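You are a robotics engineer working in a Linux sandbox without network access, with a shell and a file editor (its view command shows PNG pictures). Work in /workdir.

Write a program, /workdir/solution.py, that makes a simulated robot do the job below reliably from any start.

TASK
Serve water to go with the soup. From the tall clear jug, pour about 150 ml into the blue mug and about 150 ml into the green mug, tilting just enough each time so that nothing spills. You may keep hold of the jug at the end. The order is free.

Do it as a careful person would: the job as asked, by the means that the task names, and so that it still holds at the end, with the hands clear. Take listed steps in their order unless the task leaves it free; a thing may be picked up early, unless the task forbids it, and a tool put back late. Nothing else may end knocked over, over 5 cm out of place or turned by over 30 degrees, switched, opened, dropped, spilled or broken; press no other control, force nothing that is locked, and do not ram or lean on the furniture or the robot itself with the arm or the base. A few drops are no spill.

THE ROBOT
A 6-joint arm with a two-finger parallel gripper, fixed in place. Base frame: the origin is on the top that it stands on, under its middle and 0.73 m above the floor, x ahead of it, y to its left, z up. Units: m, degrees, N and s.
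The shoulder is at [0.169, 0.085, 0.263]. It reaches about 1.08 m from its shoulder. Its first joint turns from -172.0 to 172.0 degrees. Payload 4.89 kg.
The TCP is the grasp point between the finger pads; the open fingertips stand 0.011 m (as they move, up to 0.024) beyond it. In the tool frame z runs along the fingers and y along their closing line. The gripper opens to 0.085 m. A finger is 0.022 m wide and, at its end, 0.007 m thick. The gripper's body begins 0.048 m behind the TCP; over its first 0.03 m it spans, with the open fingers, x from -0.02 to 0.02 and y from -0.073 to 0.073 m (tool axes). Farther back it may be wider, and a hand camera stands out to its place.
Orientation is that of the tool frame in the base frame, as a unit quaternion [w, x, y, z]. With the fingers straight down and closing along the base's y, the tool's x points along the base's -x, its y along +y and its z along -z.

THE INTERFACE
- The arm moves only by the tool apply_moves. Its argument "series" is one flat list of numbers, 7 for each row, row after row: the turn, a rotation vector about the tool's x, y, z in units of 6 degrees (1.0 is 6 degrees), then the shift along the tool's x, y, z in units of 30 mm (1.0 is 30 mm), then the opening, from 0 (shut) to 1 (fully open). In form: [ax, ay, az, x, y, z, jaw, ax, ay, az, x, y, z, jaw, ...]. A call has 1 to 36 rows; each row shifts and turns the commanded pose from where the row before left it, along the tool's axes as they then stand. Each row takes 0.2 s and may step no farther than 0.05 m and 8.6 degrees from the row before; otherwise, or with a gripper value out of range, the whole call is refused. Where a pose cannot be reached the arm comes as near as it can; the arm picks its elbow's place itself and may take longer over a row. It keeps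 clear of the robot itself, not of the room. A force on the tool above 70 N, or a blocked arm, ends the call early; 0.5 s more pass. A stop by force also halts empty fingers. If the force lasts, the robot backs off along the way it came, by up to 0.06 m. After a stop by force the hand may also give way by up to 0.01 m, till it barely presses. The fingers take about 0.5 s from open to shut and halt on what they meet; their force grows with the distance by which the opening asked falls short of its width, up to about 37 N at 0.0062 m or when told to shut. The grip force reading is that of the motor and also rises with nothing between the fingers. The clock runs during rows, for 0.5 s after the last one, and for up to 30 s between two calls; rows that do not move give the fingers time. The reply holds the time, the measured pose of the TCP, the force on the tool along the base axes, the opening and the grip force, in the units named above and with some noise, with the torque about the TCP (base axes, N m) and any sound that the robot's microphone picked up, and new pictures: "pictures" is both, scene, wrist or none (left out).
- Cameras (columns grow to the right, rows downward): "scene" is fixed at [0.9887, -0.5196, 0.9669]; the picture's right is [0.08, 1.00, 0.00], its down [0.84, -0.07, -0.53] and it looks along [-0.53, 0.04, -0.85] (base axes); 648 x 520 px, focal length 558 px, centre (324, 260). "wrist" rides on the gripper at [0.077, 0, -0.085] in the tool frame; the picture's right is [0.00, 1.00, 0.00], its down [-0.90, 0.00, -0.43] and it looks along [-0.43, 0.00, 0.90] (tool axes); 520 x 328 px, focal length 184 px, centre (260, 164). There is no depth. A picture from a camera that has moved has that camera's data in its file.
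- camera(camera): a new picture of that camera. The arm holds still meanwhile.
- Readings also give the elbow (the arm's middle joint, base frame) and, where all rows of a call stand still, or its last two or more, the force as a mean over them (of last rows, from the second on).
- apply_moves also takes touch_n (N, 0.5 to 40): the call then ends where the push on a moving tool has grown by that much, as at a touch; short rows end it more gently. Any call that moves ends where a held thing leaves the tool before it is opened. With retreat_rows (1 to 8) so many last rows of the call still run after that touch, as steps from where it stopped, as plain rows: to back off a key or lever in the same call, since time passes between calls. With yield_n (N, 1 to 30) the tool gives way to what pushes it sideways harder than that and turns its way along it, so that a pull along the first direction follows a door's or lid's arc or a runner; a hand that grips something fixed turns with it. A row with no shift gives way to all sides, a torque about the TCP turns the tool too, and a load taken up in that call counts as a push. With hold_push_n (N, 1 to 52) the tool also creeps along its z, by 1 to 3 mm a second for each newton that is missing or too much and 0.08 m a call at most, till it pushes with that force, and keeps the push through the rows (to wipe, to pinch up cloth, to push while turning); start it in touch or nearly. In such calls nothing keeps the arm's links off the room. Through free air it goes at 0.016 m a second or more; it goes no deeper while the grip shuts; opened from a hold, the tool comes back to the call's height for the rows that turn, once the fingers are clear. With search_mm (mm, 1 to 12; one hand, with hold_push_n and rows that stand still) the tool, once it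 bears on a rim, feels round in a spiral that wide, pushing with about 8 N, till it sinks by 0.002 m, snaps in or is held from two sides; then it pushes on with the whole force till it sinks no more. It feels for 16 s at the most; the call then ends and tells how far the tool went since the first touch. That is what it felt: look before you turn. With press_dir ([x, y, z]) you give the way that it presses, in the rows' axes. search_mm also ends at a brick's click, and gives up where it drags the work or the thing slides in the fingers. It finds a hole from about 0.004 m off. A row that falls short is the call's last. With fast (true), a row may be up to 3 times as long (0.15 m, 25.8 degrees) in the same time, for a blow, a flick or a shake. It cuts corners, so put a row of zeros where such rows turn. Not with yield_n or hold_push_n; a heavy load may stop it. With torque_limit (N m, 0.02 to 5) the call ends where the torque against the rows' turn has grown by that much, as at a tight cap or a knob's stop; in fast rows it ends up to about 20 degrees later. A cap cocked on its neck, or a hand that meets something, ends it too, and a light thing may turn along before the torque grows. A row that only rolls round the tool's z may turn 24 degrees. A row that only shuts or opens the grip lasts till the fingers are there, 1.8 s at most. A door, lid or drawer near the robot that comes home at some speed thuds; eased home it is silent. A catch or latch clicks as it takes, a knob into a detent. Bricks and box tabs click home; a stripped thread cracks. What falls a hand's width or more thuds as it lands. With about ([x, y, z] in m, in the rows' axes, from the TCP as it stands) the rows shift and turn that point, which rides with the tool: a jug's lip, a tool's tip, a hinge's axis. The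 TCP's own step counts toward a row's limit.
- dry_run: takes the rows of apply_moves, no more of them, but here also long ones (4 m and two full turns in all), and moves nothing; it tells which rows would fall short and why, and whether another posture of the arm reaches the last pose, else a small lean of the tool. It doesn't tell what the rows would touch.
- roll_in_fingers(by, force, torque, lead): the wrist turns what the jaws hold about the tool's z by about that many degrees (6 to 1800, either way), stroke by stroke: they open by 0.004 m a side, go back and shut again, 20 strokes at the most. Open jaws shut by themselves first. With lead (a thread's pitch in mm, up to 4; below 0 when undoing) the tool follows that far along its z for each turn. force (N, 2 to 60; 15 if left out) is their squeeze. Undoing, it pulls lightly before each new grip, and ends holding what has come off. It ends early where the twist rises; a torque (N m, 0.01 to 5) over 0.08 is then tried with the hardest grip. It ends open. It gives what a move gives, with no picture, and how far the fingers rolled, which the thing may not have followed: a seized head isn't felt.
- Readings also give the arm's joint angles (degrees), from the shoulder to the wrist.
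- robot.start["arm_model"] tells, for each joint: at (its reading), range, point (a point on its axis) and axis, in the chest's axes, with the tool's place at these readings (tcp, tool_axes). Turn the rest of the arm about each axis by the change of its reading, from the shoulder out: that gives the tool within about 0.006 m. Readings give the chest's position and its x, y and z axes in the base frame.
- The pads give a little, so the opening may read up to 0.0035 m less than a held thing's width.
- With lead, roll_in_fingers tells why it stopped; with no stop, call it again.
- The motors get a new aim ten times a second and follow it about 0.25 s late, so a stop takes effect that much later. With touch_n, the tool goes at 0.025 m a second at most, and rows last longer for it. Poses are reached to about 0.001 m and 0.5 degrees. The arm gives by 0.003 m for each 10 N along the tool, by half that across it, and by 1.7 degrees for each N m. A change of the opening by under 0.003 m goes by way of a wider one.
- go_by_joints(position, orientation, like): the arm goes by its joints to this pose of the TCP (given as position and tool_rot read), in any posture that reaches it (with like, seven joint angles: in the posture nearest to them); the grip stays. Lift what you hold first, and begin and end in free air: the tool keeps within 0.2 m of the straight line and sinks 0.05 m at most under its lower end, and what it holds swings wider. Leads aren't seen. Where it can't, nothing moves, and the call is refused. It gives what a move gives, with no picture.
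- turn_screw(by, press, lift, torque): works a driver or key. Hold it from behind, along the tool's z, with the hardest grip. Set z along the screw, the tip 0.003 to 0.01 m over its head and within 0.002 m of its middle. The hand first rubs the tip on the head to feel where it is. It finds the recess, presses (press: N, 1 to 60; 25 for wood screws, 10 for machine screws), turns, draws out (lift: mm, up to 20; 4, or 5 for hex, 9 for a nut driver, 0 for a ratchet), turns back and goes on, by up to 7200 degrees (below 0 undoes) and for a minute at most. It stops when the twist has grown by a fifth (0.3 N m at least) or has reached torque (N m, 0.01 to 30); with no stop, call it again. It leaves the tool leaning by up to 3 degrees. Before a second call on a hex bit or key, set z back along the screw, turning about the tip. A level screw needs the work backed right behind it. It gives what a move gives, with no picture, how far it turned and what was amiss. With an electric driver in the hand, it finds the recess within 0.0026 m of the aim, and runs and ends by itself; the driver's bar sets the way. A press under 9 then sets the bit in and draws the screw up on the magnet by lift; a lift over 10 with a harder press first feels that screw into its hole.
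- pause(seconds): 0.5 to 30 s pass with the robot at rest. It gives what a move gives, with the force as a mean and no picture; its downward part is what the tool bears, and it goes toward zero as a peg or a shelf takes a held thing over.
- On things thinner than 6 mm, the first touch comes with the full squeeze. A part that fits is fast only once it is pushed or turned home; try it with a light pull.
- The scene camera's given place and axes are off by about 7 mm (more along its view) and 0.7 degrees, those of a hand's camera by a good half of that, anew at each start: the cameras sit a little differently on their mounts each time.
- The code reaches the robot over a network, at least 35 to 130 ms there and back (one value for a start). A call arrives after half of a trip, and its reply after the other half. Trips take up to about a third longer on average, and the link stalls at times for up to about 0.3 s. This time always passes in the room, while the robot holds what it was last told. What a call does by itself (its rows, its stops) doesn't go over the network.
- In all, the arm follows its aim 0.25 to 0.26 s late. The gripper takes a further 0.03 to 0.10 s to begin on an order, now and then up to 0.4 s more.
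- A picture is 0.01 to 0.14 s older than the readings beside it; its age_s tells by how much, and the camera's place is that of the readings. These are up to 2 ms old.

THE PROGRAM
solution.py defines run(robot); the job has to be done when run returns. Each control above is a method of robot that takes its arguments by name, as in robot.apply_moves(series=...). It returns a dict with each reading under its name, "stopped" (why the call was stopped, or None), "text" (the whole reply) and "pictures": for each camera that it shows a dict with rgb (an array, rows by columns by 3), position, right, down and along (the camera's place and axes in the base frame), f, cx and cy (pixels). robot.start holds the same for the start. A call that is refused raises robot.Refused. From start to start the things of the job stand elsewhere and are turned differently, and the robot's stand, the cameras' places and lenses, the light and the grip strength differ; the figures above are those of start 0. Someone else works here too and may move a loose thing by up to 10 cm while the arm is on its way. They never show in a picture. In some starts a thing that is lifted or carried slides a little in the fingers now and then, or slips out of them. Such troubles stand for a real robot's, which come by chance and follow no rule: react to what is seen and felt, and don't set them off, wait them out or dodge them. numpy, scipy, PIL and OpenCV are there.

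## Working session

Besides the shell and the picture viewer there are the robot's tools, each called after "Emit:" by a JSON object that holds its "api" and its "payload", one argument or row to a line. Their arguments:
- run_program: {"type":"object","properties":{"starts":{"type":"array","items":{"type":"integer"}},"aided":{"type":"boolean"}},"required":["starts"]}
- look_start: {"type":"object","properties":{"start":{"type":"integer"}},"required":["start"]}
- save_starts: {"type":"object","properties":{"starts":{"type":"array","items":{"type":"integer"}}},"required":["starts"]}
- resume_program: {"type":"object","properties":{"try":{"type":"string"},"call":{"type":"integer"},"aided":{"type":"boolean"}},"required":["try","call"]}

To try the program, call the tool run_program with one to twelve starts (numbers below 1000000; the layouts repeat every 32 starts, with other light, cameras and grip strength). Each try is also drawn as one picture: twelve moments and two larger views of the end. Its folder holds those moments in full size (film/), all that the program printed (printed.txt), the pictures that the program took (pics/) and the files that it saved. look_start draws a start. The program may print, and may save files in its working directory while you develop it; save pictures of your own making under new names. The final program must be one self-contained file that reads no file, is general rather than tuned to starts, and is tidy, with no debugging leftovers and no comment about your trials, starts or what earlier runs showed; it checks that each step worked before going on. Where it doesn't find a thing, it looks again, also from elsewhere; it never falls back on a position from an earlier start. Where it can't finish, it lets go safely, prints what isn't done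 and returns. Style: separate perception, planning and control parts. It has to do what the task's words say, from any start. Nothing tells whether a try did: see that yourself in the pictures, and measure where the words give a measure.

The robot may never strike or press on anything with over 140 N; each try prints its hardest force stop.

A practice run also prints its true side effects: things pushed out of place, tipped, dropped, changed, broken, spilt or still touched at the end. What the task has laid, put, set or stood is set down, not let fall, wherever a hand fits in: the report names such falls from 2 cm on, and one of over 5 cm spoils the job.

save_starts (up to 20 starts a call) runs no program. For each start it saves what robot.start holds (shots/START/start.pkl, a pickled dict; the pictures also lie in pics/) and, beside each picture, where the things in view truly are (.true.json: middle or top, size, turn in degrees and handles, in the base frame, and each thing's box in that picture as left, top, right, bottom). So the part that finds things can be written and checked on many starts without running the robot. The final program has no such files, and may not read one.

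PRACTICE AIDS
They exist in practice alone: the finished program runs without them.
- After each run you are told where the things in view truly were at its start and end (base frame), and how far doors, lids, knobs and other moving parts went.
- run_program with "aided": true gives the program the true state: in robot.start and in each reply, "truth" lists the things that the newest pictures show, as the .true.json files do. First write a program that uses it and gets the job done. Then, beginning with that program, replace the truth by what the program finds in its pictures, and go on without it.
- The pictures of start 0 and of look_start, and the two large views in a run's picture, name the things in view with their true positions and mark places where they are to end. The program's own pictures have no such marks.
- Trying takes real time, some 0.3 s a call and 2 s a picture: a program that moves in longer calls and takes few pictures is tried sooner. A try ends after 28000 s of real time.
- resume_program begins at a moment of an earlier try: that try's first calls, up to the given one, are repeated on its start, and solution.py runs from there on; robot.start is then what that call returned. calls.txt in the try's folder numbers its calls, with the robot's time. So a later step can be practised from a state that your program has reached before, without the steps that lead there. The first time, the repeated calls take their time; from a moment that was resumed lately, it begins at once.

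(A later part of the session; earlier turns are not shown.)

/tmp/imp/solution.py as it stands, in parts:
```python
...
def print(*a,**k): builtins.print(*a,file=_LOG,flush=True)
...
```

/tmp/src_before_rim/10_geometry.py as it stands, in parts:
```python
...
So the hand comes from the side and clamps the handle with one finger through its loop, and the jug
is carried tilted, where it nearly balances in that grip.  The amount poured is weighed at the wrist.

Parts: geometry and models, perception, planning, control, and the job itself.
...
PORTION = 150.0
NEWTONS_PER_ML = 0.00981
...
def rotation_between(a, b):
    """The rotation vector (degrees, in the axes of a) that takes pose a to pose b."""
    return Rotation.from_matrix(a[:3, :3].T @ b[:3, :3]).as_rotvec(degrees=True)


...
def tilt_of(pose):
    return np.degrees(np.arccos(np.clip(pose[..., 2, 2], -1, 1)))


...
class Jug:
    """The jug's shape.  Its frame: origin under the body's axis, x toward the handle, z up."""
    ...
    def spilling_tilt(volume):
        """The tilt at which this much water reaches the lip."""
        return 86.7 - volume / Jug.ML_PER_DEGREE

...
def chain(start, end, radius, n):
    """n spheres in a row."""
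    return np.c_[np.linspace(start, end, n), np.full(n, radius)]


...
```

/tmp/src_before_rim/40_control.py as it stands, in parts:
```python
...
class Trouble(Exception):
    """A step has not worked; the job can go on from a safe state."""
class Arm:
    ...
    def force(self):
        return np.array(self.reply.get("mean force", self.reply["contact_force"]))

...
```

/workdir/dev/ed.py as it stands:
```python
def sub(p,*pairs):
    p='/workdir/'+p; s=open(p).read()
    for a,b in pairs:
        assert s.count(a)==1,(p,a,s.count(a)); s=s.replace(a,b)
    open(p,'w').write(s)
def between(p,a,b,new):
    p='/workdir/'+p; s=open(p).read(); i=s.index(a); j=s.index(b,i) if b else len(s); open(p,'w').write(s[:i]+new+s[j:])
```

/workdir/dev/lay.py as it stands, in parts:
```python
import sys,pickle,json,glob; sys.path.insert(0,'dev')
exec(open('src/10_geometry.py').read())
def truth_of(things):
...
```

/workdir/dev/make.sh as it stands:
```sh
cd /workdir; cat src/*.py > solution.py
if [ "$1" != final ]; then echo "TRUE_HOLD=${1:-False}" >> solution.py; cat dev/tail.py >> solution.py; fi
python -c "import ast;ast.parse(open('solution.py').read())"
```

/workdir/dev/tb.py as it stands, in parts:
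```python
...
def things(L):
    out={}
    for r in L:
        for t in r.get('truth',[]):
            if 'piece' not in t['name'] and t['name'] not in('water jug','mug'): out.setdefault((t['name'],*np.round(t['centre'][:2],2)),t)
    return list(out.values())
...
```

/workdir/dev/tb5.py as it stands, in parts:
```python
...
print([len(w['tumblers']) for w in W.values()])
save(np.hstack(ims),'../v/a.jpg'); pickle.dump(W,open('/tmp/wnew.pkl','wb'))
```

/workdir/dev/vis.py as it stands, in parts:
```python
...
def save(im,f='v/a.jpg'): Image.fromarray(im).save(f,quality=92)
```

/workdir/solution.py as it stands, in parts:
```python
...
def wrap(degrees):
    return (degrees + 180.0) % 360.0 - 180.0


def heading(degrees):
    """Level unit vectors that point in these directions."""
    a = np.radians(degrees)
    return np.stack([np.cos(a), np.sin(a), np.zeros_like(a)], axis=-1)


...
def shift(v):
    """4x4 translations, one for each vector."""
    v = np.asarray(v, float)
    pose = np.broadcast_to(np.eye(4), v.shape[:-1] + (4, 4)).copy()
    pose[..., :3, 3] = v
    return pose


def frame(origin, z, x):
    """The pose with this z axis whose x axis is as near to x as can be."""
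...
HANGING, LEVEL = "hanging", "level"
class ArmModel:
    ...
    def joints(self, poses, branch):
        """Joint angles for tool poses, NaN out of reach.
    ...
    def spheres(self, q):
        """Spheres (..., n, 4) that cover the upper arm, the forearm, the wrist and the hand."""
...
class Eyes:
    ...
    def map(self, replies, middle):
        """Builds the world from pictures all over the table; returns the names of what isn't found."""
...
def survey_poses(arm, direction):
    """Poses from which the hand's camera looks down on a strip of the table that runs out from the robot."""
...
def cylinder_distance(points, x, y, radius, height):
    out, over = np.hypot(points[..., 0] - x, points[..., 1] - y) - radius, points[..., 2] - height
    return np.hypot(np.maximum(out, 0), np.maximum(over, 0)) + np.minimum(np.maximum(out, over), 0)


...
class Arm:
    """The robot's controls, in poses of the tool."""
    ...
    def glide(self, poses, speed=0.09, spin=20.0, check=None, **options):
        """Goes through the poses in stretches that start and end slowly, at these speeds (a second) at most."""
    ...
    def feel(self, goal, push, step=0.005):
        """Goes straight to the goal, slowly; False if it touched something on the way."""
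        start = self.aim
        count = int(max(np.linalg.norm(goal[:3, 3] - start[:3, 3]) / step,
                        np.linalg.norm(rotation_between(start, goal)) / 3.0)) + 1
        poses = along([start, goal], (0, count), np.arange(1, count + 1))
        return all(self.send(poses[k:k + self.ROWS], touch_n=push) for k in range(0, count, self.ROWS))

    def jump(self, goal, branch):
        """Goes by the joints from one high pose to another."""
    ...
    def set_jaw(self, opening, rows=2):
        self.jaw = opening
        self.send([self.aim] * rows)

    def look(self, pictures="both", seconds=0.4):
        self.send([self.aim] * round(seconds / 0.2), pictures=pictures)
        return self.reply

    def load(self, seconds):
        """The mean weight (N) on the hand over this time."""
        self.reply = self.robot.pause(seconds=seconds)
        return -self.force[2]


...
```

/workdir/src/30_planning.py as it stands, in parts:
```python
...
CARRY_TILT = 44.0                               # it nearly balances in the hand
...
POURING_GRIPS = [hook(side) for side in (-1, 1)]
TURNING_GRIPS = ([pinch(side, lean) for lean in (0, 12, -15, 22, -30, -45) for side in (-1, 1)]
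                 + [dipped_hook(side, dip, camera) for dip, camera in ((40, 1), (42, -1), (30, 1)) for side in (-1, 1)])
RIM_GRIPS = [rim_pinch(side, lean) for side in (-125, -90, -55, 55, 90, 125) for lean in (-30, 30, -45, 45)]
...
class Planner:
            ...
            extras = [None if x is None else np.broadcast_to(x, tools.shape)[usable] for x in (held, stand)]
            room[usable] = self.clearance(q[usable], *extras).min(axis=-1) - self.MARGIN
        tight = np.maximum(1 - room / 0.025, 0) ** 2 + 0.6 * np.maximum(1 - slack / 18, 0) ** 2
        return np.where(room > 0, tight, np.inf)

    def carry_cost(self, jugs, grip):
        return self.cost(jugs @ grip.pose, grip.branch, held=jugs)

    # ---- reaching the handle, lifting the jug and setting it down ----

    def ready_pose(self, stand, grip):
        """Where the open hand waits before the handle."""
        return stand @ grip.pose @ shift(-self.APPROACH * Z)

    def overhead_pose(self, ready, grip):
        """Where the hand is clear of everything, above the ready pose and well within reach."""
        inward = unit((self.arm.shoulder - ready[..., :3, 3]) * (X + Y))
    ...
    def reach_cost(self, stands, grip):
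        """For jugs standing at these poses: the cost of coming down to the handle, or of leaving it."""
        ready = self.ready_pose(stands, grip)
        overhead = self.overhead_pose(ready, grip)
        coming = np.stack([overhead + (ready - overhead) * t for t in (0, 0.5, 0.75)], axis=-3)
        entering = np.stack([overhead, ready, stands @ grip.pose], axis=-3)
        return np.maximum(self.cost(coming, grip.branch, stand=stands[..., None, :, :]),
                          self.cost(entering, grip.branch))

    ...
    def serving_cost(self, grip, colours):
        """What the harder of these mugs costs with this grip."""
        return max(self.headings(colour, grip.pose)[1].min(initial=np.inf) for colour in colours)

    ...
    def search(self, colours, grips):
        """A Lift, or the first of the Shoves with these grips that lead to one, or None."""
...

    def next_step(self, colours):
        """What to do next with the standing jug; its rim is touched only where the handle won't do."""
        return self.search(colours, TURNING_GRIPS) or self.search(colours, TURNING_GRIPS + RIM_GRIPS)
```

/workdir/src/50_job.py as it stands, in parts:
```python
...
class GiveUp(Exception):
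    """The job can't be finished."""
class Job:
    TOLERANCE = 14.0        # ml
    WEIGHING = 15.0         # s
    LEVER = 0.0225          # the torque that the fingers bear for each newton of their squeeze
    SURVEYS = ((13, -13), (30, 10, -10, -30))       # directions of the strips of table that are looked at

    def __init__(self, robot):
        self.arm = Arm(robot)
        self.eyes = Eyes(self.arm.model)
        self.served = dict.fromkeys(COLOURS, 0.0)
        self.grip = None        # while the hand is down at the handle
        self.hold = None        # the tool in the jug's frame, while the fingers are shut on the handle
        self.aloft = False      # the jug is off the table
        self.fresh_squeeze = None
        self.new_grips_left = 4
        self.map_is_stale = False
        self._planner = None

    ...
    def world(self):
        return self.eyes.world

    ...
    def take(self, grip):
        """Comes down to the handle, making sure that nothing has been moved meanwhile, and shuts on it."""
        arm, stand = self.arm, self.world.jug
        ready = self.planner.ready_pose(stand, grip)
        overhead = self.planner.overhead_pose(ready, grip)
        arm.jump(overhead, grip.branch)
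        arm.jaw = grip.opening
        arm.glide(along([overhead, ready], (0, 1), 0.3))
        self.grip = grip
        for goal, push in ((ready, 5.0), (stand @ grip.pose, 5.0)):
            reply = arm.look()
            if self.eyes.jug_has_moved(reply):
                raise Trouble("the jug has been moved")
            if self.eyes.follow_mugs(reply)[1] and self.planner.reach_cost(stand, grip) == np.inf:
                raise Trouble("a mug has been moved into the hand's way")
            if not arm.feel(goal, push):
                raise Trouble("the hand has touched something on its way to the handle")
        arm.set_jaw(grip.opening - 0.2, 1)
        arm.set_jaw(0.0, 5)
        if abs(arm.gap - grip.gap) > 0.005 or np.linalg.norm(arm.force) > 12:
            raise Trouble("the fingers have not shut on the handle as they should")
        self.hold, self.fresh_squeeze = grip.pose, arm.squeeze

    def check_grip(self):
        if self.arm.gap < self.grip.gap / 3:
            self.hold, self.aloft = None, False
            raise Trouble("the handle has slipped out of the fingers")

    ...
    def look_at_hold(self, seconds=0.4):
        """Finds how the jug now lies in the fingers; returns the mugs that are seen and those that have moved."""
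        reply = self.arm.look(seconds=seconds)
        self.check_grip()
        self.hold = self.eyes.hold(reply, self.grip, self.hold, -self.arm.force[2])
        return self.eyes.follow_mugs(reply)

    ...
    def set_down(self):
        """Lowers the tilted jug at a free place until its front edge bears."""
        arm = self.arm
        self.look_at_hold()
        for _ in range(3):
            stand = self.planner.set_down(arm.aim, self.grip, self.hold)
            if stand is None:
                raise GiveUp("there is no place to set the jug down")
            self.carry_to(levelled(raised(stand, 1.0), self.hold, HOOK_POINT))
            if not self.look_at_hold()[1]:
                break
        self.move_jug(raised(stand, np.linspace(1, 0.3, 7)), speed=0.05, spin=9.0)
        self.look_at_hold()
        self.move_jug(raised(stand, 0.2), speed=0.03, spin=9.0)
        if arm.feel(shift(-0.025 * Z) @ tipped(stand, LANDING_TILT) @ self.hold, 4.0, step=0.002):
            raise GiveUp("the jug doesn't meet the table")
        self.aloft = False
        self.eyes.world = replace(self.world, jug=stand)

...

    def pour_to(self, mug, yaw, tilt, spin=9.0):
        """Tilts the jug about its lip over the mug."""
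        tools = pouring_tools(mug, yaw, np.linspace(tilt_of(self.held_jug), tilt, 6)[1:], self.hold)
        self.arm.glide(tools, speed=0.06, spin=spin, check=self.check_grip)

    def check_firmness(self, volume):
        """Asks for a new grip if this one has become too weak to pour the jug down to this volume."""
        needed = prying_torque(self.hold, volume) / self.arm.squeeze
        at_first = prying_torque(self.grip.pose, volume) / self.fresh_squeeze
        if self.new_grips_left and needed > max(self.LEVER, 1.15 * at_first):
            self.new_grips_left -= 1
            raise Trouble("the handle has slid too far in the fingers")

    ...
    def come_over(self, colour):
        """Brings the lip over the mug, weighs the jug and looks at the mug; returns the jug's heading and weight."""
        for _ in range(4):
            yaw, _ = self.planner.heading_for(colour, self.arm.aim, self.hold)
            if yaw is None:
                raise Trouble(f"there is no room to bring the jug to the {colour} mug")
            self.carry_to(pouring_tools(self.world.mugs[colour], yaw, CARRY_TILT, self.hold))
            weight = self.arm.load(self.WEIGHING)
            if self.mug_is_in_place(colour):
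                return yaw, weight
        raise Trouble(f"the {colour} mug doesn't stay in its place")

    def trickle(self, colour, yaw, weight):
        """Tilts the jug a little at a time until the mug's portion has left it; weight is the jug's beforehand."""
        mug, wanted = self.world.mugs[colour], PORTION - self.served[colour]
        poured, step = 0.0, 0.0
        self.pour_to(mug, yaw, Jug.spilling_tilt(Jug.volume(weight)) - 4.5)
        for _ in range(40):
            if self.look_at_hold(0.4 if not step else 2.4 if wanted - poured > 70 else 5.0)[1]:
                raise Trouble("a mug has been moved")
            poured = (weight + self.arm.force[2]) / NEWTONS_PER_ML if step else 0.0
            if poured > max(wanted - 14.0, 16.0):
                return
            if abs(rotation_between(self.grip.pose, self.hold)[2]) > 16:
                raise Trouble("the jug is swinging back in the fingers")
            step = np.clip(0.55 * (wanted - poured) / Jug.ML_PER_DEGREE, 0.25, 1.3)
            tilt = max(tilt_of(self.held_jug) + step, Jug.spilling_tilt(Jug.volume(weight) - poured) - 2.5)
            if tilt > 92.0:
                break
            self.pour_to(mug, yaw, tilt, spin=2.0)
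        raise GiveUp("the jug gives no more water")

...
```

```bash
cd /workdir/dev; export OMP_NUM_THREADS=1; python - <<'E'
from ed import *
between('src/30_planning.py','    def next_step(self, colours):',None,'''    def next_step(self, colours):
        """What to do next with the standing jug, or None.

        Its rim is touched only where the handle won't do, and it is taken for one mug only where no grip serves both.
        """
        for mugs in itertools.chain(*(itertools.combinations(colours, n) for n in range(len(colours), 0, -1))):
            if any(self.serving_cost(grip, mugs) < np.inf for grip in POURING_GRIPS):
                step = self.search(mugs, TURNING_GRIPS) or self.search(mugs, TURNING_GRIPS + RIM_GRIPS)
                if step:
                    return step
        return None
''')
sub('src/10_geometry.py',
('''is carried tilted, where it nearly balances in that grip.  The amount poured is weighed at the wrist.
''','''is carried tilted, where it nearly balances in that grip.  A jug whose handle can't be reached that
way is first turned on the table.  The amount poured is weighed at the wrist.
'''))
sub('src/50_job.py',
('# while the hand is down at the handle','# while the hand is down at the jug'),
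('while the fingers are shut on the handle','while the fingers are shut on it'),
('"""Comes down to the handle, making','"""Comes down to the jug, making'),
('on its way to the handle")','on its way to the jug")'),
('have not shut on the handle as','have not shut on the jug as'),
('"the handle has slipped out','"the jug has slipped out'),
('''        for goal, push in ((ready, 5.0), (stand @ grip.pose, 5.0)):''','''        for goal in (ready, stand @ grip.pose):'''),
('arm.feel(goal, push):','arm.feel(goal, push=5.0):'),
('@ self.hold, 4.0, step=0.002)','@ self.hold, push=4.0, step=0.002)'),
('''    WEIGHING = 15.0         # s
''','''    WEIGHING = 15.0         # s
    AFTERFLOW = 14.0        # ml that still run out once the tilting stops
'''),
('wanted - 14.0, 16.0','wanted - self.AFTERFLOW, 16.0'))
sub('src/30_planning.py',('"""Where the open hand waits before the handle."""','"""Where the open hand waits before it goes in to grip."""'),
('the cost of coming down to the handle, or of leaving it','the cost of coming down to this grip, or of leaving it'),
('# ---- reaching the handle, lifting the jug and setting it down ----','# ---- reaching the jug, lifting it and setting it down ----'))
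E
cd /workdir; bash dev/make.sh final; python - <<'E'
import ast,re
s=open('/workdir/solution.py').read(); t=ast.parse(s); names=set()
for n in ast.walk(t):
    if isinstance(n,(ast.FunctionDef,ast.ClassDef)): names.add(n.name)
    if isinstance(n,ast.Name) and isinstance(n.ctx,ast.Store): names.add(n.id)
    if isinstance(n,ast.Attribute) and isinstance(n.ctx,ast.Store): names.add(n.attr)
    if isinstance(n,ast.alias): names.add(n.asname or n.name)
    if isinstance(n,ast.arg): names.add(n.arg)
print([n for n in names if len(re.findall(r'\b%s\b'%n,s))<2], len(s.splitlines()), max(map(len,s.splitlines())), 'open(' in s)
E
cd dev; timeout 300 python rl.py -27 -18 5 | cut -c1-200
```

```text
[] 1680 120 False
-27 D0.82 rel-168 edge 0.34 serve 0.0,0.0 -> rim-55/30 +0/0.08 D0.77 rel-172 -> rim-125/30 -80/0.00 D0.79 rel 112 -> pinch+0/-1 -10/0.00 D0.80 rel 102 => hookR-0 skid0.5 0.60/0.28 q5=-118(0.2) q5=-113
-18 D0.84 rel -36 edge 0.08 serve 0.0,inf -> pinch+12/-1 -30/0.00 D0.82 rel -65 -> pinch+12/-1 +0/0.08 D0.85 rel -60 -> pinch+12/+1 -150/0.00 D0.79 rel 145 => hookR-0 skid0.5 0.00/0.00 q5=-18(0.6) q5=
  5 D0.75 rel  32 edge 0.09 serve 0.0,0.3 -> pinch+0/-1 -60/0.00 D0.75 rel -24 => hookL-0 skid0.5 0.01/0.00 q5=18(0.9) q5=91(0.4) down D0.79 rel-136 q5=-132 1s
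```

```bash
cd /workdir/dev; python - <<'E'
from ed import *
sub('src/50_job.py',('    AFTERFLOW = 14.0        # ml that still run out once the tilting stops\n','    RUN_ON = 14.0           # ml; the tilting stops this far short of the portion, as the water runs on\n'),('self.AFTERFLOW','self.RUN_ON'))
E
cd /workdir; bash dev/make.sh final; md5sum solution.py; tail -5 solution.py
```

```text
52cb28c58c37ebaf2e46e7e654183d29  solution.py
            job.let_go()
        except (GiveUp, Trouble, robot.Refused) as reason:
            print(f"The jug could not be put down and left, as {reason}.")
    for colour, amount in job.served.items():
        print(f"The {colour} mug has had {amount:.0f} ml" + (": not done." if colour in job.unserved else "."))
```

Emit:
{"api": "run_program", "payload": {
  "starts": [336,332,335,342,320,321,322,328,333,338,341,347]
}}

```text
start 336: the program ran to its end; ended at 521 s after 168 calls; force stops 0; side effects: none; picture: runs/020_start336/film.png
truly, at the start (base frame, m): water jug middle [0.407, -0.721, 0.105], turned 128.0 degrees; mug middle [0.51, -0.563, 0.048], turned 97.0 degrees; mug middle [0.528, -0.369, 0.048], turned -3.0 degrees; bottle cap middle [-0.111, -0.592, 0.143], turned 131.0 degrees; pumpkin piece middle [0.012, -0.57, 0.092], turned 135.0 degrees; cabbage piece middle [0.013, -0.624, 0.095], turned 135.0 degrees; tomato piece middle [0.029, -0.593, 0.092], turned 135.0 degrees; green pepper piece middle [-0.006, -0.645, 0.094], turned 135.0 degrees; marrow piece middle [0.049, -0.546, 0.094], turned 135.0 degrees; marrow piece middle [0.032, -0.618, 0.095], turned 135.0 degrees; marrow piece middle [0.059, -0.564, 0.093], turned 135.0 degrees; marrow piece middle [0.016, -0.653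, 0.093], turned 135.0 degrees; tomato piece middle [0.077, -0.592, 0.091], turned 135.0 degrees; tomato piece middle [0.05, -0.647, 0.09], turned 135.0 degrees; tomato piece middle [0.081, -0.622, 0.095], turned 135.0 degrees; tomato piece middle [0.02, -0.679, 0.091], turned 135.0 degrees
truly, at the end (base frame, m): water jug middle [0.71, -0.581, 0.105], turned 29.0 degrees; mug middle [0.51, -0.563, 0.048], turned 97.0 degrees; mug middle [0.528, -0.369, 0.048], turned -3.0 degrees
The blue mug has had 161 ml.
The green mug has had 145 ml.

start 332: the program ran to its end; ended at 732 s after 258 calls; force stops 0; side effects: none; picture: runs/020_start332/film.png
truly, at the start (base frame, m): water jug middle [0.66, -0.612, 0.105], turned -81.0 degrees; mug middle [0.364, -0.688, 0.048], turned -32.0 degrees; mug middle [0.313, -0.249, 0.048], turned -122.0 degrees
truly, at the end (base frame, m): water jug middle [0.363, -0.389, 0.105], turned -150.0 degrees; mug middle [0.364, -0.688, 0.048], turned -32.0 degrees; mug middle [0.313, -0.249, 0.048], turned -122.0 degrees; soup spoon middle [0.175, -0.592, 0.038], turned 132.0 degrees; soup bowl middle [0.195, -0.61, 0.028], turned 135.0 degrees; marrow piece middle [0.047, -0.594, 0.094], turned 135.0 degrees; marrow piece middle [0.034, -0.577, 0.094], turned 135.0 degrees; bread slice middle [0.067, -0.508, 0.039]; bread slice middle [0.091, -0.541, 0.03]; marrow piece middle [0.017, -0.559, 0.094], turned 135.0 degrees; bread plate middle [0.085, -0.503, 0.019], turned 135.0 degrees; bread slice middle [0.035, -0.493, 0.029]; marrow piece middle [-0.022, -0.546, 0.094], turned 135.0 degrees
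The blue mug has had 147 ml.
The green mug has had 153 ml.

start 335: the program ran to its end; ended at 492 s after 157 calls; force stops 0; side effects: none; picture: runs/020_start335/film.png
truly, at the start (base frame, m): water jug middle [0.552, -0.555, 0.105], turned -113.0 degrees; mug middle [0.398, -0.673, 0.048], turned -168.0 degrees; mug middle [0.321, -0.36, 0.048], turned 112.0 degrees; bottle cap middle [-0.146, -0.556, 0.143], turned 131.0 degrees; pumpkin piece middle [-0.023, -0.535, 0.092], turned 135.0 degrees; cabbage piece middle [-0.023, -0.589, 0.095], turned 135.0 degrees; tomato piece middle [-0.006, -0.558, 0.092], turned 135.0 degrees; marrow piece middle [0.014, -0.511, 0.094], turned 135.0 degrees; marrow piece middle [0.023, -0.529, 0.093], turned 135.0 degrees; green pepper piece middle [-0.041, -0.61, 0.094], turned 135.0 degrees; marrow piece middle [-0.019, -0.617, 0.093], turned 135.0 degrees; tomato piece middle [0.041, -0.556, 0.091], turned 135.0 degrees; tomato piece middle [0.045, -0.587, 0.095], turned 135.0 degrees; tomato piece middle [0.014, -0.612, 0.09], turned 135.0 degrees; marrow piece middle [0.069, -0.541, 0.094], turned 135.0 degrees; tomato piece middle [-0.015, -0.644, 0.091], turned 135.0 degrees
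truly, at the end (base frame, m): water jug middle [0.549, -0.514, 0.105], turned -166.0 degrees; mug middle [0.398, -0.673, 0.048], turned -168.0 degrees; mug middle [0.321, -0.36, 0.048], turned 112.0 degrees; soup bowl middle [0.23, -0.575, 0.028], turned 135.0 degrees; soup spoon middle [0.21, -0.557, 0.038], turned 132.0 degrees
The blue mug has had 154 ml.
The green mug has had 157 ml.

start 342: the program ran to its end; ended at 635 s after 183 calls; force stops 0; side effects: none; picture: runs/020_start342/film.png
truly, at the start (base frame, m): water jug middle [0.684, -0.685, 0.105], turned 6.0 degrees; mug middle [0.591, -0.465, 0.048], turned -59.0 degrees; mug middle [0.326, -0.245, 0.048], turned 115.0 degrees
truly, at the end (base frame, m): water jug middle [0.397, -0.38, 0.105], turned -149.0 degrees; mug middle [0.591, -0.465, 0.048], turned -59.0 degrees; mug middle [0.326, -0.245, 0.048], turned 115.0 degrees; soup spoon middle [0.175, -0.521, 0.038], turned 132.0 degrees; soup bowl middle [0.195, -0.54, 0.028], turned 135.0 degrees; bread slice middle [0.091, -0.47, 0.03]; bread slice middle [0.067, -0.437, 0.039]; bread plate middle [0.085, -0.432, 0.019], turned 135.0 degrees
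Starting again, as the jug is swinging back in the fingers.
The blue mug has had 148 ml.
The green mug has had 157 ml.

start 320: the program ran to its end; ended at 481 s after 156 calls; force stops 0; side effects: none; picture: runs/020_start320/film.png
truly, at the start (base frame, m): water jug middle [0.694, -0.651, 0.105], turned -30.0 degrees; mug middle [0.441, -0.458, 0.048], turned -83.0 degrees; mug middle [0.361, -0.252, 0.048], turned 61.0 degrees; green pepper piece middle [0.069, -0.586, 0.094], turned 135.0 degrees; tomato piece middle [0.045, -0.587, 0.095], turned 135.0 degrees; marrow piece middle [0.069, -0.541, 0.094], turned 135.0 degrees; marrow piece middle [0.09, -0.602, 0.093], turned 135.0 degrees; tomato piece middle [0.041, -0.556, 0.091], turned 135.0 degrees; marrow piece middle [0.068, -0.633, 0.092], turned 135.0 degrees; marrow piece middle [0.023, -0.529, 0.093], turned 135.0 degrees; marrow piece middle [-0.003, -0.583, 0.095], turned 135.0 degrees; onion piece middle [0.038, -0.638, 0.093], turned 135.0 degrees; tomato piece middle [-0.006, -0.558, 0.092], turned 135.0 degrees; tomato piece middle [0.014, -0.612, 0.09], turned 135.0 degrees; marrow piece middle [0.014, -0.511, 0.094], turned 135.0 degrees; cabbage piece middle [-0.023, -0.589, 0.095], turned 135.0 degrees
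truly, at the end (base frame, m): water jug middle [0.618, -0.485, 0.105], turned 47.0 degrees; mug middle [0.441, -0.458, 0.048], turned -83.0 degrees; mug middle [0.361, -0.252, 0.048], turned 61.0 degrees
The blue mug has had 157 ml.
The green mug has had 148 ml.

start 321: the program ran to its end; ended at 626 s after 176 calls; force stops 0; side effects: none; picture: runs/020_start321/film.png
truly, at the start (base frame, m): water jug middle [0.729, -0.762, 0.105], turned -119.0 degrees; mug middle [0.564, -0.448, 0.048], turned -24.0 degrees; mug middle [0.406, -0.299, 0.048], turned -68.0 degrees; marrow piece middle [0.105, -0.577, 0.094], turned 135.0 degrees; bread slice middle [0.138, -0.508, 0.039]
truly, at the end (base frame, m): water jug middle [0.29, -0.173, 0.105], turned 61.0 degrees; mug middle [0.564, -0.448, 0.048], turned -24.0 degrees; mug middle [0.406, -0.299, 0.048], turned -68.0 degrees
The blue mug has had 145 ml.
The green mug has had 138 ml.

start 322: the program ran to its end; ended at 438 s after 123 calls; force stops 0; side effects: none; picture: runs/020_start322/film.png
truly, at the start (base frame, m): water jug middle [0.641, -0.669, 0.105], turned 50.0 degrees; mug middle [0.311, -0.444, 0.048], turned -54.0 degrees; mug middle [0.18, -0.273, 0.048], turned -25.0 degrees; marrow piece middle [0.05, -0.614, 0.094], turned 135.0 degrees; marrow piece middle [0.054, -0.637, 0.093], turned 135.0 degrees; green pepper piece middle [0.034, -0.622, 0.094], turned 135.0 degrees; marrow piece middle [0.032, -0.669, 0.092], turned 135.0 degrees; tomato piece middle [0.01, -0.622, 0.095], turned 135.0 degrees; marrow piece middle [0.034, -0.577, 0.094], turned 135.0 degrees; bottle cap middle [0.006, -0.78, 0.137], turned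 132.0 degrees; tomato piece middle [0.006, -0.592, 0.091], turned 135.0 degrees; marrow piece middle [0.012, -0.697, 0.095], turned 135.0 degrees; onion piece middle [0.003, -0.673, 0.093], turned 135.0 degrees; marrow piece middle [0.017, -0.559, 0.094], turned 135.0 degrees; tomato piece middle [-0.021, -0.647, 0.09], turned 135.0 degrees; marrow piece middle [-0.012, -0.564, 0.093], turned 135.0 degrees
truly, at the end (base frame, m): water jug middle [0.465, -0.575, 0.105], turned 2.0 degrees; mug middle [0.311, -0.444, 0.048], turned -54.0 degrees; mug middle [0.18, -0.273, 0.048], turned -25.0 degrees
The blue mug has had 152 ml.
The green mug has had 149 ml.

start 328: the program ran to its end; ended at 515 s after 156 calls; force stops 0; side effects: none; picture: runs/020_start328/film.png
truly, at the start (base frame, m): water jug middle [0.472, -0.666, 0.105], turned 44.0 degrees; mug middle [0.357, -0.513, 0.048], turned -60.0 degrees; mug middle [0.214, -0.323, 0.048], turned -127.0 degrees; soup spoon middle [0.14, -0.557, 0.038], turned 132.0 degrees; soup bowl middle [0.159, -0.575, 0.028], turned 135.0 degrees; bread slice middle [0.056, -0.505, 0.03]; bread slice middle [0.032, -0.473, 0.039]; bread plate middle [0.05, -0.467, 0.019], turned 135.0 degrees; tomato piece middle [-0.03, -0.556, 0.091], turned 135.0 degrees; marrow piece middle [-0.003, -0.633, 0.092], turned 135.0 degrees; bread slice middle [0.0, -0.457, 0.029]
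truly, at the end (base frame, m): water jug middle [0.547, -0.57, 0.105], turned 61.0 degrees; mug middle [0.357, -0.513, 0.048], turned -60.0 degrees; mug middle [0.214, -0.323, 0.048], turned -127.0 degrees
The blue mug has had 151 ml.
The green mug has had 144 ml.

start 333: the program ran to its end; ended at 577 s after 185 calls; force stops 0; side effects: none; picture: runs/020_start333/film.png
truly, at the start (base frame, m): water jug middle [0.582, -0.671, 0.105], turned 40.0 degrees; mug middle [0.448, -0.514, 0.048], turned 27.0 degrees; mug middle [0.551, -0.411, 0.048], turned -121.0 degrees
truly, at the end (base frame, m): water jug middle [0.444, -0.344, 0.105], turned 31.0 degrees; mug middle [0.448, -0.514, 0.048], turned 27.0 degrees; mug middle [0.551, -0.411, 0.048], turned -121.0 degrees
The blue mug has had 143 ml.
The green mug has had 147 ml.

start 338: the program ran to its end; ended at 492 s after 150 calls; force stops 0; side effects: none; picture: runs/020_start338/film.png
truly, at the start (base frame, m): water jug middle [0.641, -0.594, 0.105], turned -31.0 degrees; mug middle [0.423, -0.428, 0.048], turned 107.0 degrees; mug middle [0.17, -0.287, 0.048], turned -148.0 degrees; marrow piece middle [0.034, -0.577, 0.094], turned 135.0 degrees; marrow piece middle [0.05, -0.614, 0.094], turned 135.0 degrees; marrow piece middle [-0.022, -0.546, 0.094], turned 135.0 degrees; marrow piece middle [-0.012, -0.564, 0.093], turned 135.0 degrees; tomato piece middle [0.006, -0.592, 0.091], turned 135.0 degrees; green pepper piece middle [0.034, -0.622, 0.094], turned 135.0 degrees; marrow piece middle [0.054, -0.637, 0.093], turned 135.0 degrees; tomato piece middle [0.01, -0.622, 0.095], turned 135.0 degrees; tomato piece middle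 [-0.041, -0.593, 0.092], turned 135.0 degrees; bread slice middle [0.067, -0.508, 0.039]; pumpkin piece middle [-0.058, -0.57, 0.092], turned 135.0 degrees; marrow piece middle [-0.038, -0.618, 0.095], turned 135.0 degrees; marrow piece middle [0.032, -0.669, 0.092], turned 135.0 degrees
truly, at the end (base frame, m): water jug middle [0.449, -0.636, 0.105], turned -165.0 degrees; mug middle [0.423, -0.428, 0.048], turned 107.0 degrees; mug middle [0.17, -0.287, 0.048], turned -148.0 degrees; soup bowl middle [0.195, -0.61, 0.028], turned 135.0 degrees; soup spoon middle [0.175, -0.592, 0.038], turned 132.0 degrees; tumbler middle [0.424, -0.849, 0.046], turned 135.0 degrees; marrow piece middle [0.032, -0.669, 0.092], turned 135.0 degrees; bread slice middle [0.091, -0.541, 0.03]
The blue mug has had 152 ml.
The green mug has had 154 ml.

start 341: the program ran to its end; ended at 459 s after 146 calls; force stops 0; side effects: none; picture: runs/020_start341/film.png
truly, at the start (base frame, m): water jug middle [0.645, -0.569, 0.105], turned -28.0 degrees; mug middle [0.448, -0.483, 0.048], turned -60.0 degrees; mug middle [0.352, -0.281, 0.048], turned 17.0 degrees; soup spoon middle [0.175, -0.521, 0.038], turned 132.0 degrees; soup bowl middle [0.195, -0.54, 0.028], turned 135.0 degrees; bread slice middle [0.067, -0.437, 0.039]
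truly, at the end (base frame, m): water jug middle [0.636, -0.545, 0.105], turned 31.0 degrees; mug middle [0.448, -0.483, 0.048], turned -60.0 degrees; mug middle [0.352, -0.281, 0.048], turned 17.0 degrees
The blue mug has had 162 ml.
The green mug has had 159 ml.

start 347: the program ran to its end; ended at 416 s after 119 calls; force stops 0; side effects: none; picture: runs/020_start347/film.png
truly, at the start (base frame, m): water jug middle [0.704, -0.702, 0.105], turned -154.0 degrees; mug middle [0.457, -0.621, 0.048], turned -104.0 degrees; mug middle [0.359, -0.311, 0.048], turned -25.0 degrees; bottle cap middle [-0.111, -0.592, 0.143], turned 131.0 degrees; marrow piece middle [0.049, -0.546, 0.094], turned 135.0 degrees; pumpkin piece middle [0.012, -0.57, 0.092], turned 135.0 degrees; marrow piece middle [0.059, -0.564, 0.093], turned 135.0 degrees; tomato piece middle [0.029, -0.593, 0.092], turned 135.0 degrees; cabbage piece middle [0.013, -0.624, 0.095], turned 135.0 degrees; tomato piece middle [0.077, -0.592, 0.091], turned 135.0 degrees; tomato piece middle [0.081, -0.622, 0.095], turned 135.0 degrees; green pepper piece middle [-0.006, -0.645, 0.094], turned 135.0 degrees; marrow piece middle [0.016, -0.653, 0.093], turned 135.0 degrees; tomato piece middle [0.05, -0.647, 0.09], turned 135.0 degrees; tomato piece middle [0.02, -0.679, 0.091], turned 135.0 degrees; onion piece middle [0.074, -0.673, 0.093], turned 135.0 degrees
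truly, at the end (base frame, m): water jug middle [0.472, -0.437, 0.105], turned -121.0 degrees; mug middle [0.457, -0.621, 0.048], turned -104.0 degrees; mug middle [0.359, -0.311, 0.048], turned -25.0 degrees; soup spoon middle [0.246, -0.592, 0.038], turned 132.0 degrees; soup bowl middle [0.265, -0.61, 0.028], turned 135.0 degrees; bread slice middle [0.162, -0.541, 0.03]; bread slice middle [0.138, -0.508, 0.039]; bread plate middle [0.156, -0.503, 0.019], turned 135.0 degrees; tomato piece middle [0.077, -0.592, 0.091], turned 135.0 degrees; bread slice middle [0.106, -0.493, 0.029]
The blue mug has had 152 ml.
The green mug has had 143 ml.
```

```bash
cd /workdir/runs; ls 020_start342/film | tr '\n' ' '; echo; sed -n '1,3p;100,104p' 020_start342/calls.txt | cut -c1-200; cd ../dev; python - <<'E'
from lib import *
from PIL import Image
ims=[]
for run in sorted(glob.glob('../runs/020*')):
    im=np.array(Image.open(run+'/film.png').convert('RGB'))[600:1000,70:570]; im=cv2.resize(im,(400,320),interpolation=cv2.INTER_AREA); cv2.putText(im,run[-3:],(5,20),0,0.7,(255,255,0),2); ims.append(im)
save(np.vstack([np.hstack(ims[i:i+4]) for i in (0,4,8)]),'../v/a.jpg')
E
```

```text
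00_0s.png 01_43s.png 02_113s.png 03_164s.png 04_238s.png 05_367s.png 06_399s.png 07_474s.png 08_503s.png 09_534s.png 10_597s.png 11_635s.png 
1 1.0 s apply_moves
2 4.5 s go_by_joints
3 5.5 s apply_moves
100 297.2 s apply_moves
101 300.4 s apply_moves
102 301.4 s apply_moves
103 303.2 s apply_moves
104 307.0 s apply_moves
```

View /workdir/v/a.jpg

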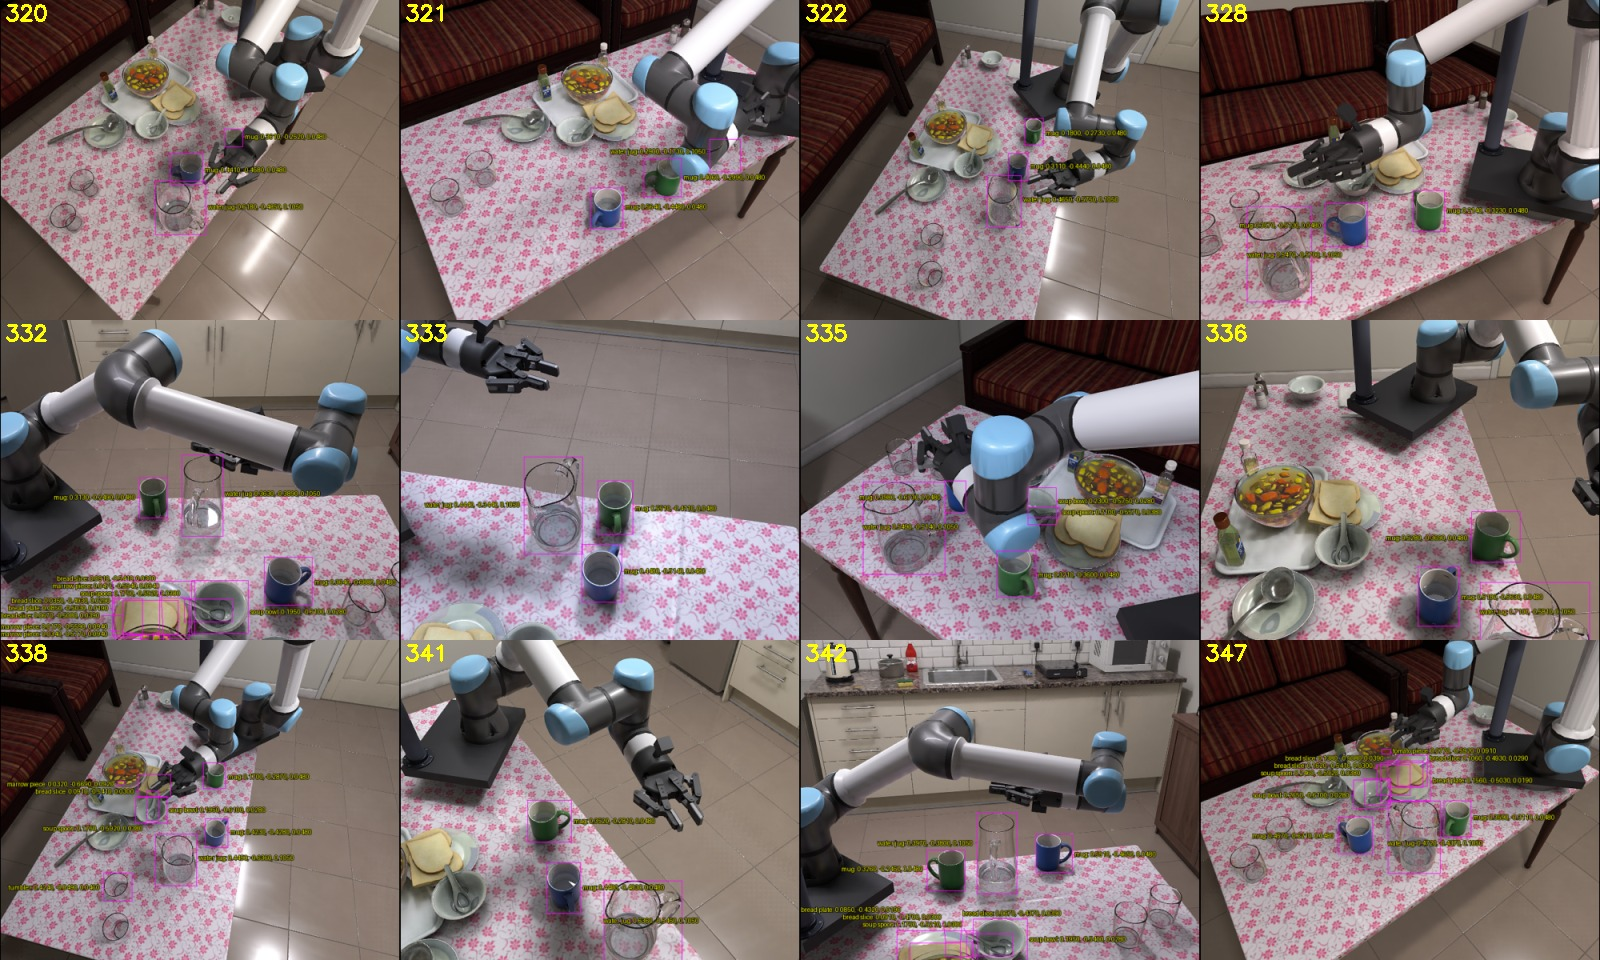

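```bash
cd /workdir; cp solution.py /tmp/final_v1.py; cat > dev/weigh.py <<'E'


def run(robot):
    arm = Arm(robot); things = {}
    def note(r):
        for t in r.get('truth', []):
            if t['name'] in ('mug', 'water jug'): things.setdefault((t['name'], *np.round(t['centre'][:2], 2)), t)
    note(robot.start)
    for pose in survey_poses(arm.model, -55)[:2]:
        arm.jump(pose, HANGING); note(arm.look())
    jug = np.array([t for t in things.values() if t['name'] == 'water jug'][0]['centre'])
    for t in [t for t in things.values() if t['name'] == 'mug']:
        c = np.array(t['centre']) * (1, 1, 0) - 0.019 * heading(t['yaw']); opts = []
        for a in np.arange(0., 360., 15.):
            for s in (-1, 1):
                T = frame(c + 0.0365 * heading(a) + 0.083 * Z, -Z, s * heading(a + 90)); q = arm.model.joints(T, HANGING)
                if abs(wrap(a - t['yaw'])) > 60 and abs(q[5]) < 160:
                    sp = np.vstack(arm.model.spheres(q)); opts.append(((cylinder_distance(sp[:, :3], *jug[:2], 0.09, 0.21) - sp[:, 3]).min(), T))
        T = max(opts, key=lambda o: o[0])[1]; high = shift(0.3 * Z) @ T
        arm.jump(high, HANGING); arm.set_jaw(0.4); arm.glide(shift(0.07 * Z) @ T); arm.look('wrist'); arm.feel(T, 5.0); arm.set_jaw(0.0, 5)
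        arm.glide(shift(0.02 * Z) @ T, speed=0.03); w = np.mean([arm.load(30) for _ in range(3)])
        print('mug at', np.round(c[:2], 2), 'weighs %.3f N' % w)
        arm.glide(T, speed=0.02); arm.set_jaw(0.4, 4); arm.glide(high)
E
cat dev/weigh.py >> solution.py
```

```text
(no output)
```

Emit:
{"api": "resume_program", "payload": {
  "try": "020_start342",
  "call": 183,
  "aided": true
}}

```text
start 342: the program ran to its end; ended at 884 s after 30 calls; force stops 0; side effects: none; picture: runs/021_start342/film.png
truly, at the start (base frame, m): water jug middle [0.684, -0.685, 0.105], turned 6.0 degrees; mug middle [0.591, -0.465, 0.048], turned -59.0 degrees; mug middle [0.326, -0.245, 0.048], turned 115.0 degrees
truly, at the end (base frame, m): water jug middle [0.398, -0.38, 0.105], turned -149.0 degrees; mug middle [0.592, -0.464, 0.048], turned -61.0 degrees; mug middle [0.325, -0.245, 0.048], turned 116.0 degrees; bread slice middle [0.067, -0.437, 0.039]
mug at [ 0.58 -0.45] weighs 4.500 N
mug at [ 0.33 -0.26] weighs 4.327 N
```

Emit:
{"api": "resume_program", "payload": {
  "try": "020_start342",
  "call": 1,
  "aided": true
}}

```text
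start 342: the program ran to its end; ended at 245 s after 30 calls; force stops 0; side effects: none; picture: runs/022_start342/film.png
truly, at the start (base frame, m): water jug middle [0.684, -0.685, 0.105], turned 6.0 degrees; mug middle [0.591, -0.465, 0.048], turned -59.0 degrees; mug middle [0.326, -0.245, 0.048], turned 115.0 degrees
truly, at the end (base frame, m): water jug middle [0.684, -0.685, 0.105], turned 6.0 degrees; mug middle [0.59, -0.464, 0.048], turned -59.0 degrees; mug middle [0.36, -0.3, 0.048], turned 115.0 degrees; bread slice middle [0.067, -0.437, 0.039]
mug at [ 0.58 -0.45] weighs 2.930 N
mug at [ 0.33 -0.26] weighs 0.010 N
```

```bash
cd /workdir; cp /tmp/final_v1.py solution.py; grep pause runs/020_start342/calls.txt | awk '{printf "%s:%s ",$1,$2}'; echo; cd dev; export OMP_NUM_THREADS=1; ls ../runs/020_start342/pics | grep wrist.png | tr -d 'a-z_.' | tr '\n' ' '; python -c "
import json; print(json.load(open('../runs/020_start342/pics/003_wrist.json')))" | cut -c1-400
```

```text
43:100.5 46:128.4 63:208.6 72:236.5 74:239.5 76:242.6 78:245.7 80:248.8 82:251.8 84:253.9 86:256.0 107:316.8 110:341.0 127:422.9 132:459.8 159:578.6 169:607.8 171:610.9 173:613.9 175:617.0 177:620.1 179:623.2 
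000 003 006 008 011 013 015 018 021 023 026 028 030 035 038 043 046 057 062 065 068 070 072 074 076 078 082 084 086 113 115 119 121 130 134 136 138 140 142 144 146 148 152 158 160 162 164 166 168 170 172 174 176 178 180 182 185 186 188 190 {'position': [0.5104, -0.0563, 0.4644], 'right': [0.8682, -0.4962, 0.0012], 'down': [-0.4479, -0.7826, 0.4323], 'along': [-0.2135, -0.3759, -0.9017], 'f': 183.9, 'cx': 260.0, 'cy': 164.0, 'age_s': 0.093}
```

```bash
cd /workdir/dev; python - <<'E'
from lib import *
from PIL import Image
ims=[]
for n in (62,65,72,74,76,78,82,84):
    im=np.array(Image.open('../runs/020_start342/pics/%03d_wrist.png'%n).convert('RGB')); im=cv2.resize(im,(400,252),interpolation=cv2.INTER_AREA); cv2.putText(im,str(n),(5,20),0,0.7,(255,255,0),2); ims.append(im)
save(np.vstack([np.hstack(ims[i:i+4]) for i in (0,4)]),'../v/a.jpg')
E
```

```text
(no output)
```

View /workdir/v/a.jpg

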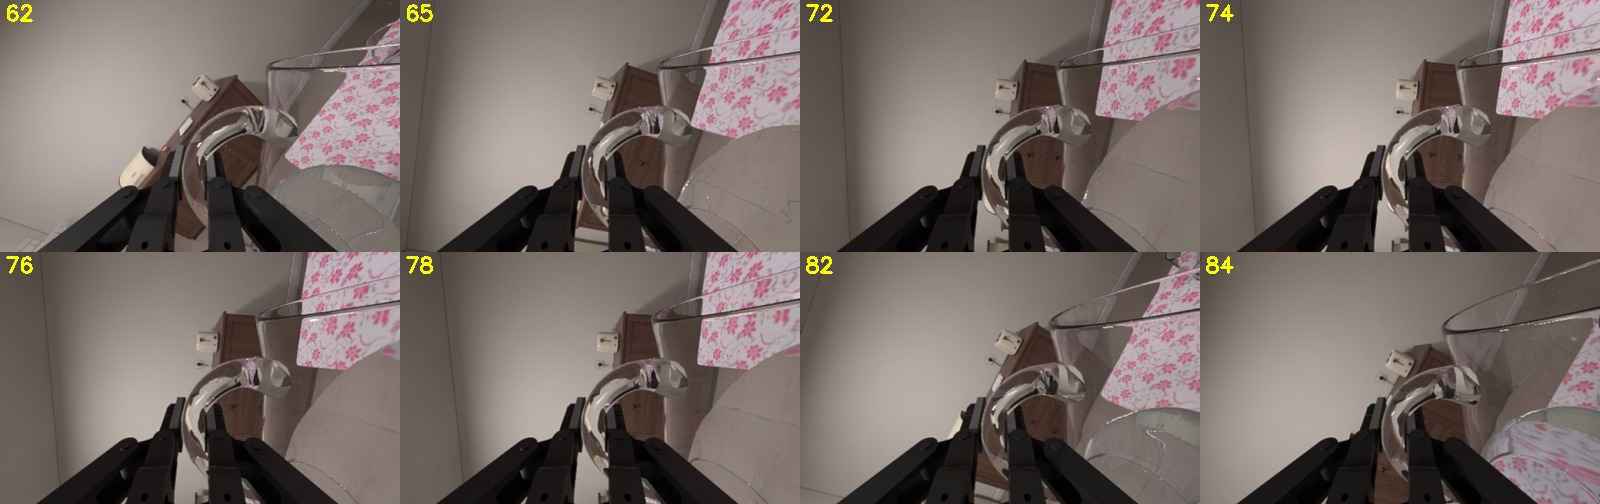

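```bash
cd /workdir/dev; python - <<'E'
from ed import *
sub('src/50_job.py',
('    WEIGHING = 15.0         # s\n','    WEIGHING = 20.0         # s\n'),
('''        self.fresh_squeeze = None
''','''        self.weight = None      # the jug's: the mean of the weighings since water last left it
        self.weighings = []
        self.last_filled = None
        self.fresh_squeeze = None
'''),
('''    def pour_to(self,''','''    def weigh(self):
        """Weighs the jug and puts what it has lost down to the mug that was last poured into."""
        self.weighings.append(self.arm.load(self.WEIGHING))
        before, self.weight = self.weight, np.mean(self.weighings)
        if self.last_filled:
            self.served[self.last_filled] += (before - self.weight) / NEWTONS_PER_ML

    def pour_to(self,'''),
('''looks at the mug; returns the jug's heading and weight."""''','''looks at the mug; returns the jug's heading."""'''),
('''            weight = self.arm.load(self.WEIGHING)
''','''            self.weigh()
'''),
('return yaw, weight','return yaw'))
between('src/50_job.py','    def trickle(','def run(robot):','''    def trickle(self, colour, yaw):
        """Tilts the jug a little at a time until the mug's portion has left it."""
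        mug, wanted, volume = self.world.mugs[colour], PORTION - self.served[colour], Jug.volume(self.weight)
        poured, step = 0.0, 0.0
        self.pour_to(mug, yaw, Jug.spilling_tilt(volume) - 4.5)
        for _ in range(40):
            if self.look_at_hold(0.4 if not step else 2.4 if wanted - poured > 70 else 7.0)[1]:
                raise Trouble("a mug has been moved")
            poured = volume - Jug.volume(-self.arm.force[2]) if step else 0.0
            if poured > max(wanted - self.RUN_ON, 16.0):
                return
            if abs(rotation_between(self.grip.pose, self.hold)[2]) > 16:
                raise Trouble("the jug is swinging back in the fingers")
            step = np.clip(0.55 * (wanted - poured) / Jug.ML_PER_DEGREE, 0.25, 1.3)
            tilt = max(tilt_of(self.held_jug) + step, Jug.spilling_tilt(volume - poured) - 2.5)
            if tilt > 92.0:
                break
            self.pour_to(mug, yaw, tilt, spin=2.0)
        raise GiveUp("the jug gives no more water")

    def fill(self, colour):
        """Pours once into the mug and weighs what it has had; the caller tops it up if that is too little."""
        yaw = self.come_over(colour)
        if colour not in self.unserved:
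            return
        self.check_firmness(Jug.volume(self.weight) - (PORTION - self.served[colour]))
        mug, self.last_filled, self.weighings = self.world.mugs[colour], colour, []
        try:
            self.trickle(colour, yaw)
        finally:
            if self.hold is not None:
                self.pour_to(mug, yaw, CARRY_TILT)
                self.weigh()
        self.look_at_hold()


''')
sub('src/50_job.py',('RUN_ON = 14.0 ','RUN_ON = 12.0 '))
E
cd /workdir; grep -c go_by_joints runs/020_start332/calls.txt; grep -c pause runs/020_start332/calls.txt; grep pause runs/020_start332/calls.txt | awk '{printf "%s:%d ",$1,$2}'; echo; bash dev/make.sh False
```

```text
30
27
47:105 49:108 51:110 74:167 76:169 78:172 99:223 101:226 103:228 105:230 126:281 128:283 130:285 155:346 157:349 178:405 181:429 200:518 205:554 232:674 242:703 244:706 246:709 248:713 250:716 252:719 254:721 
```

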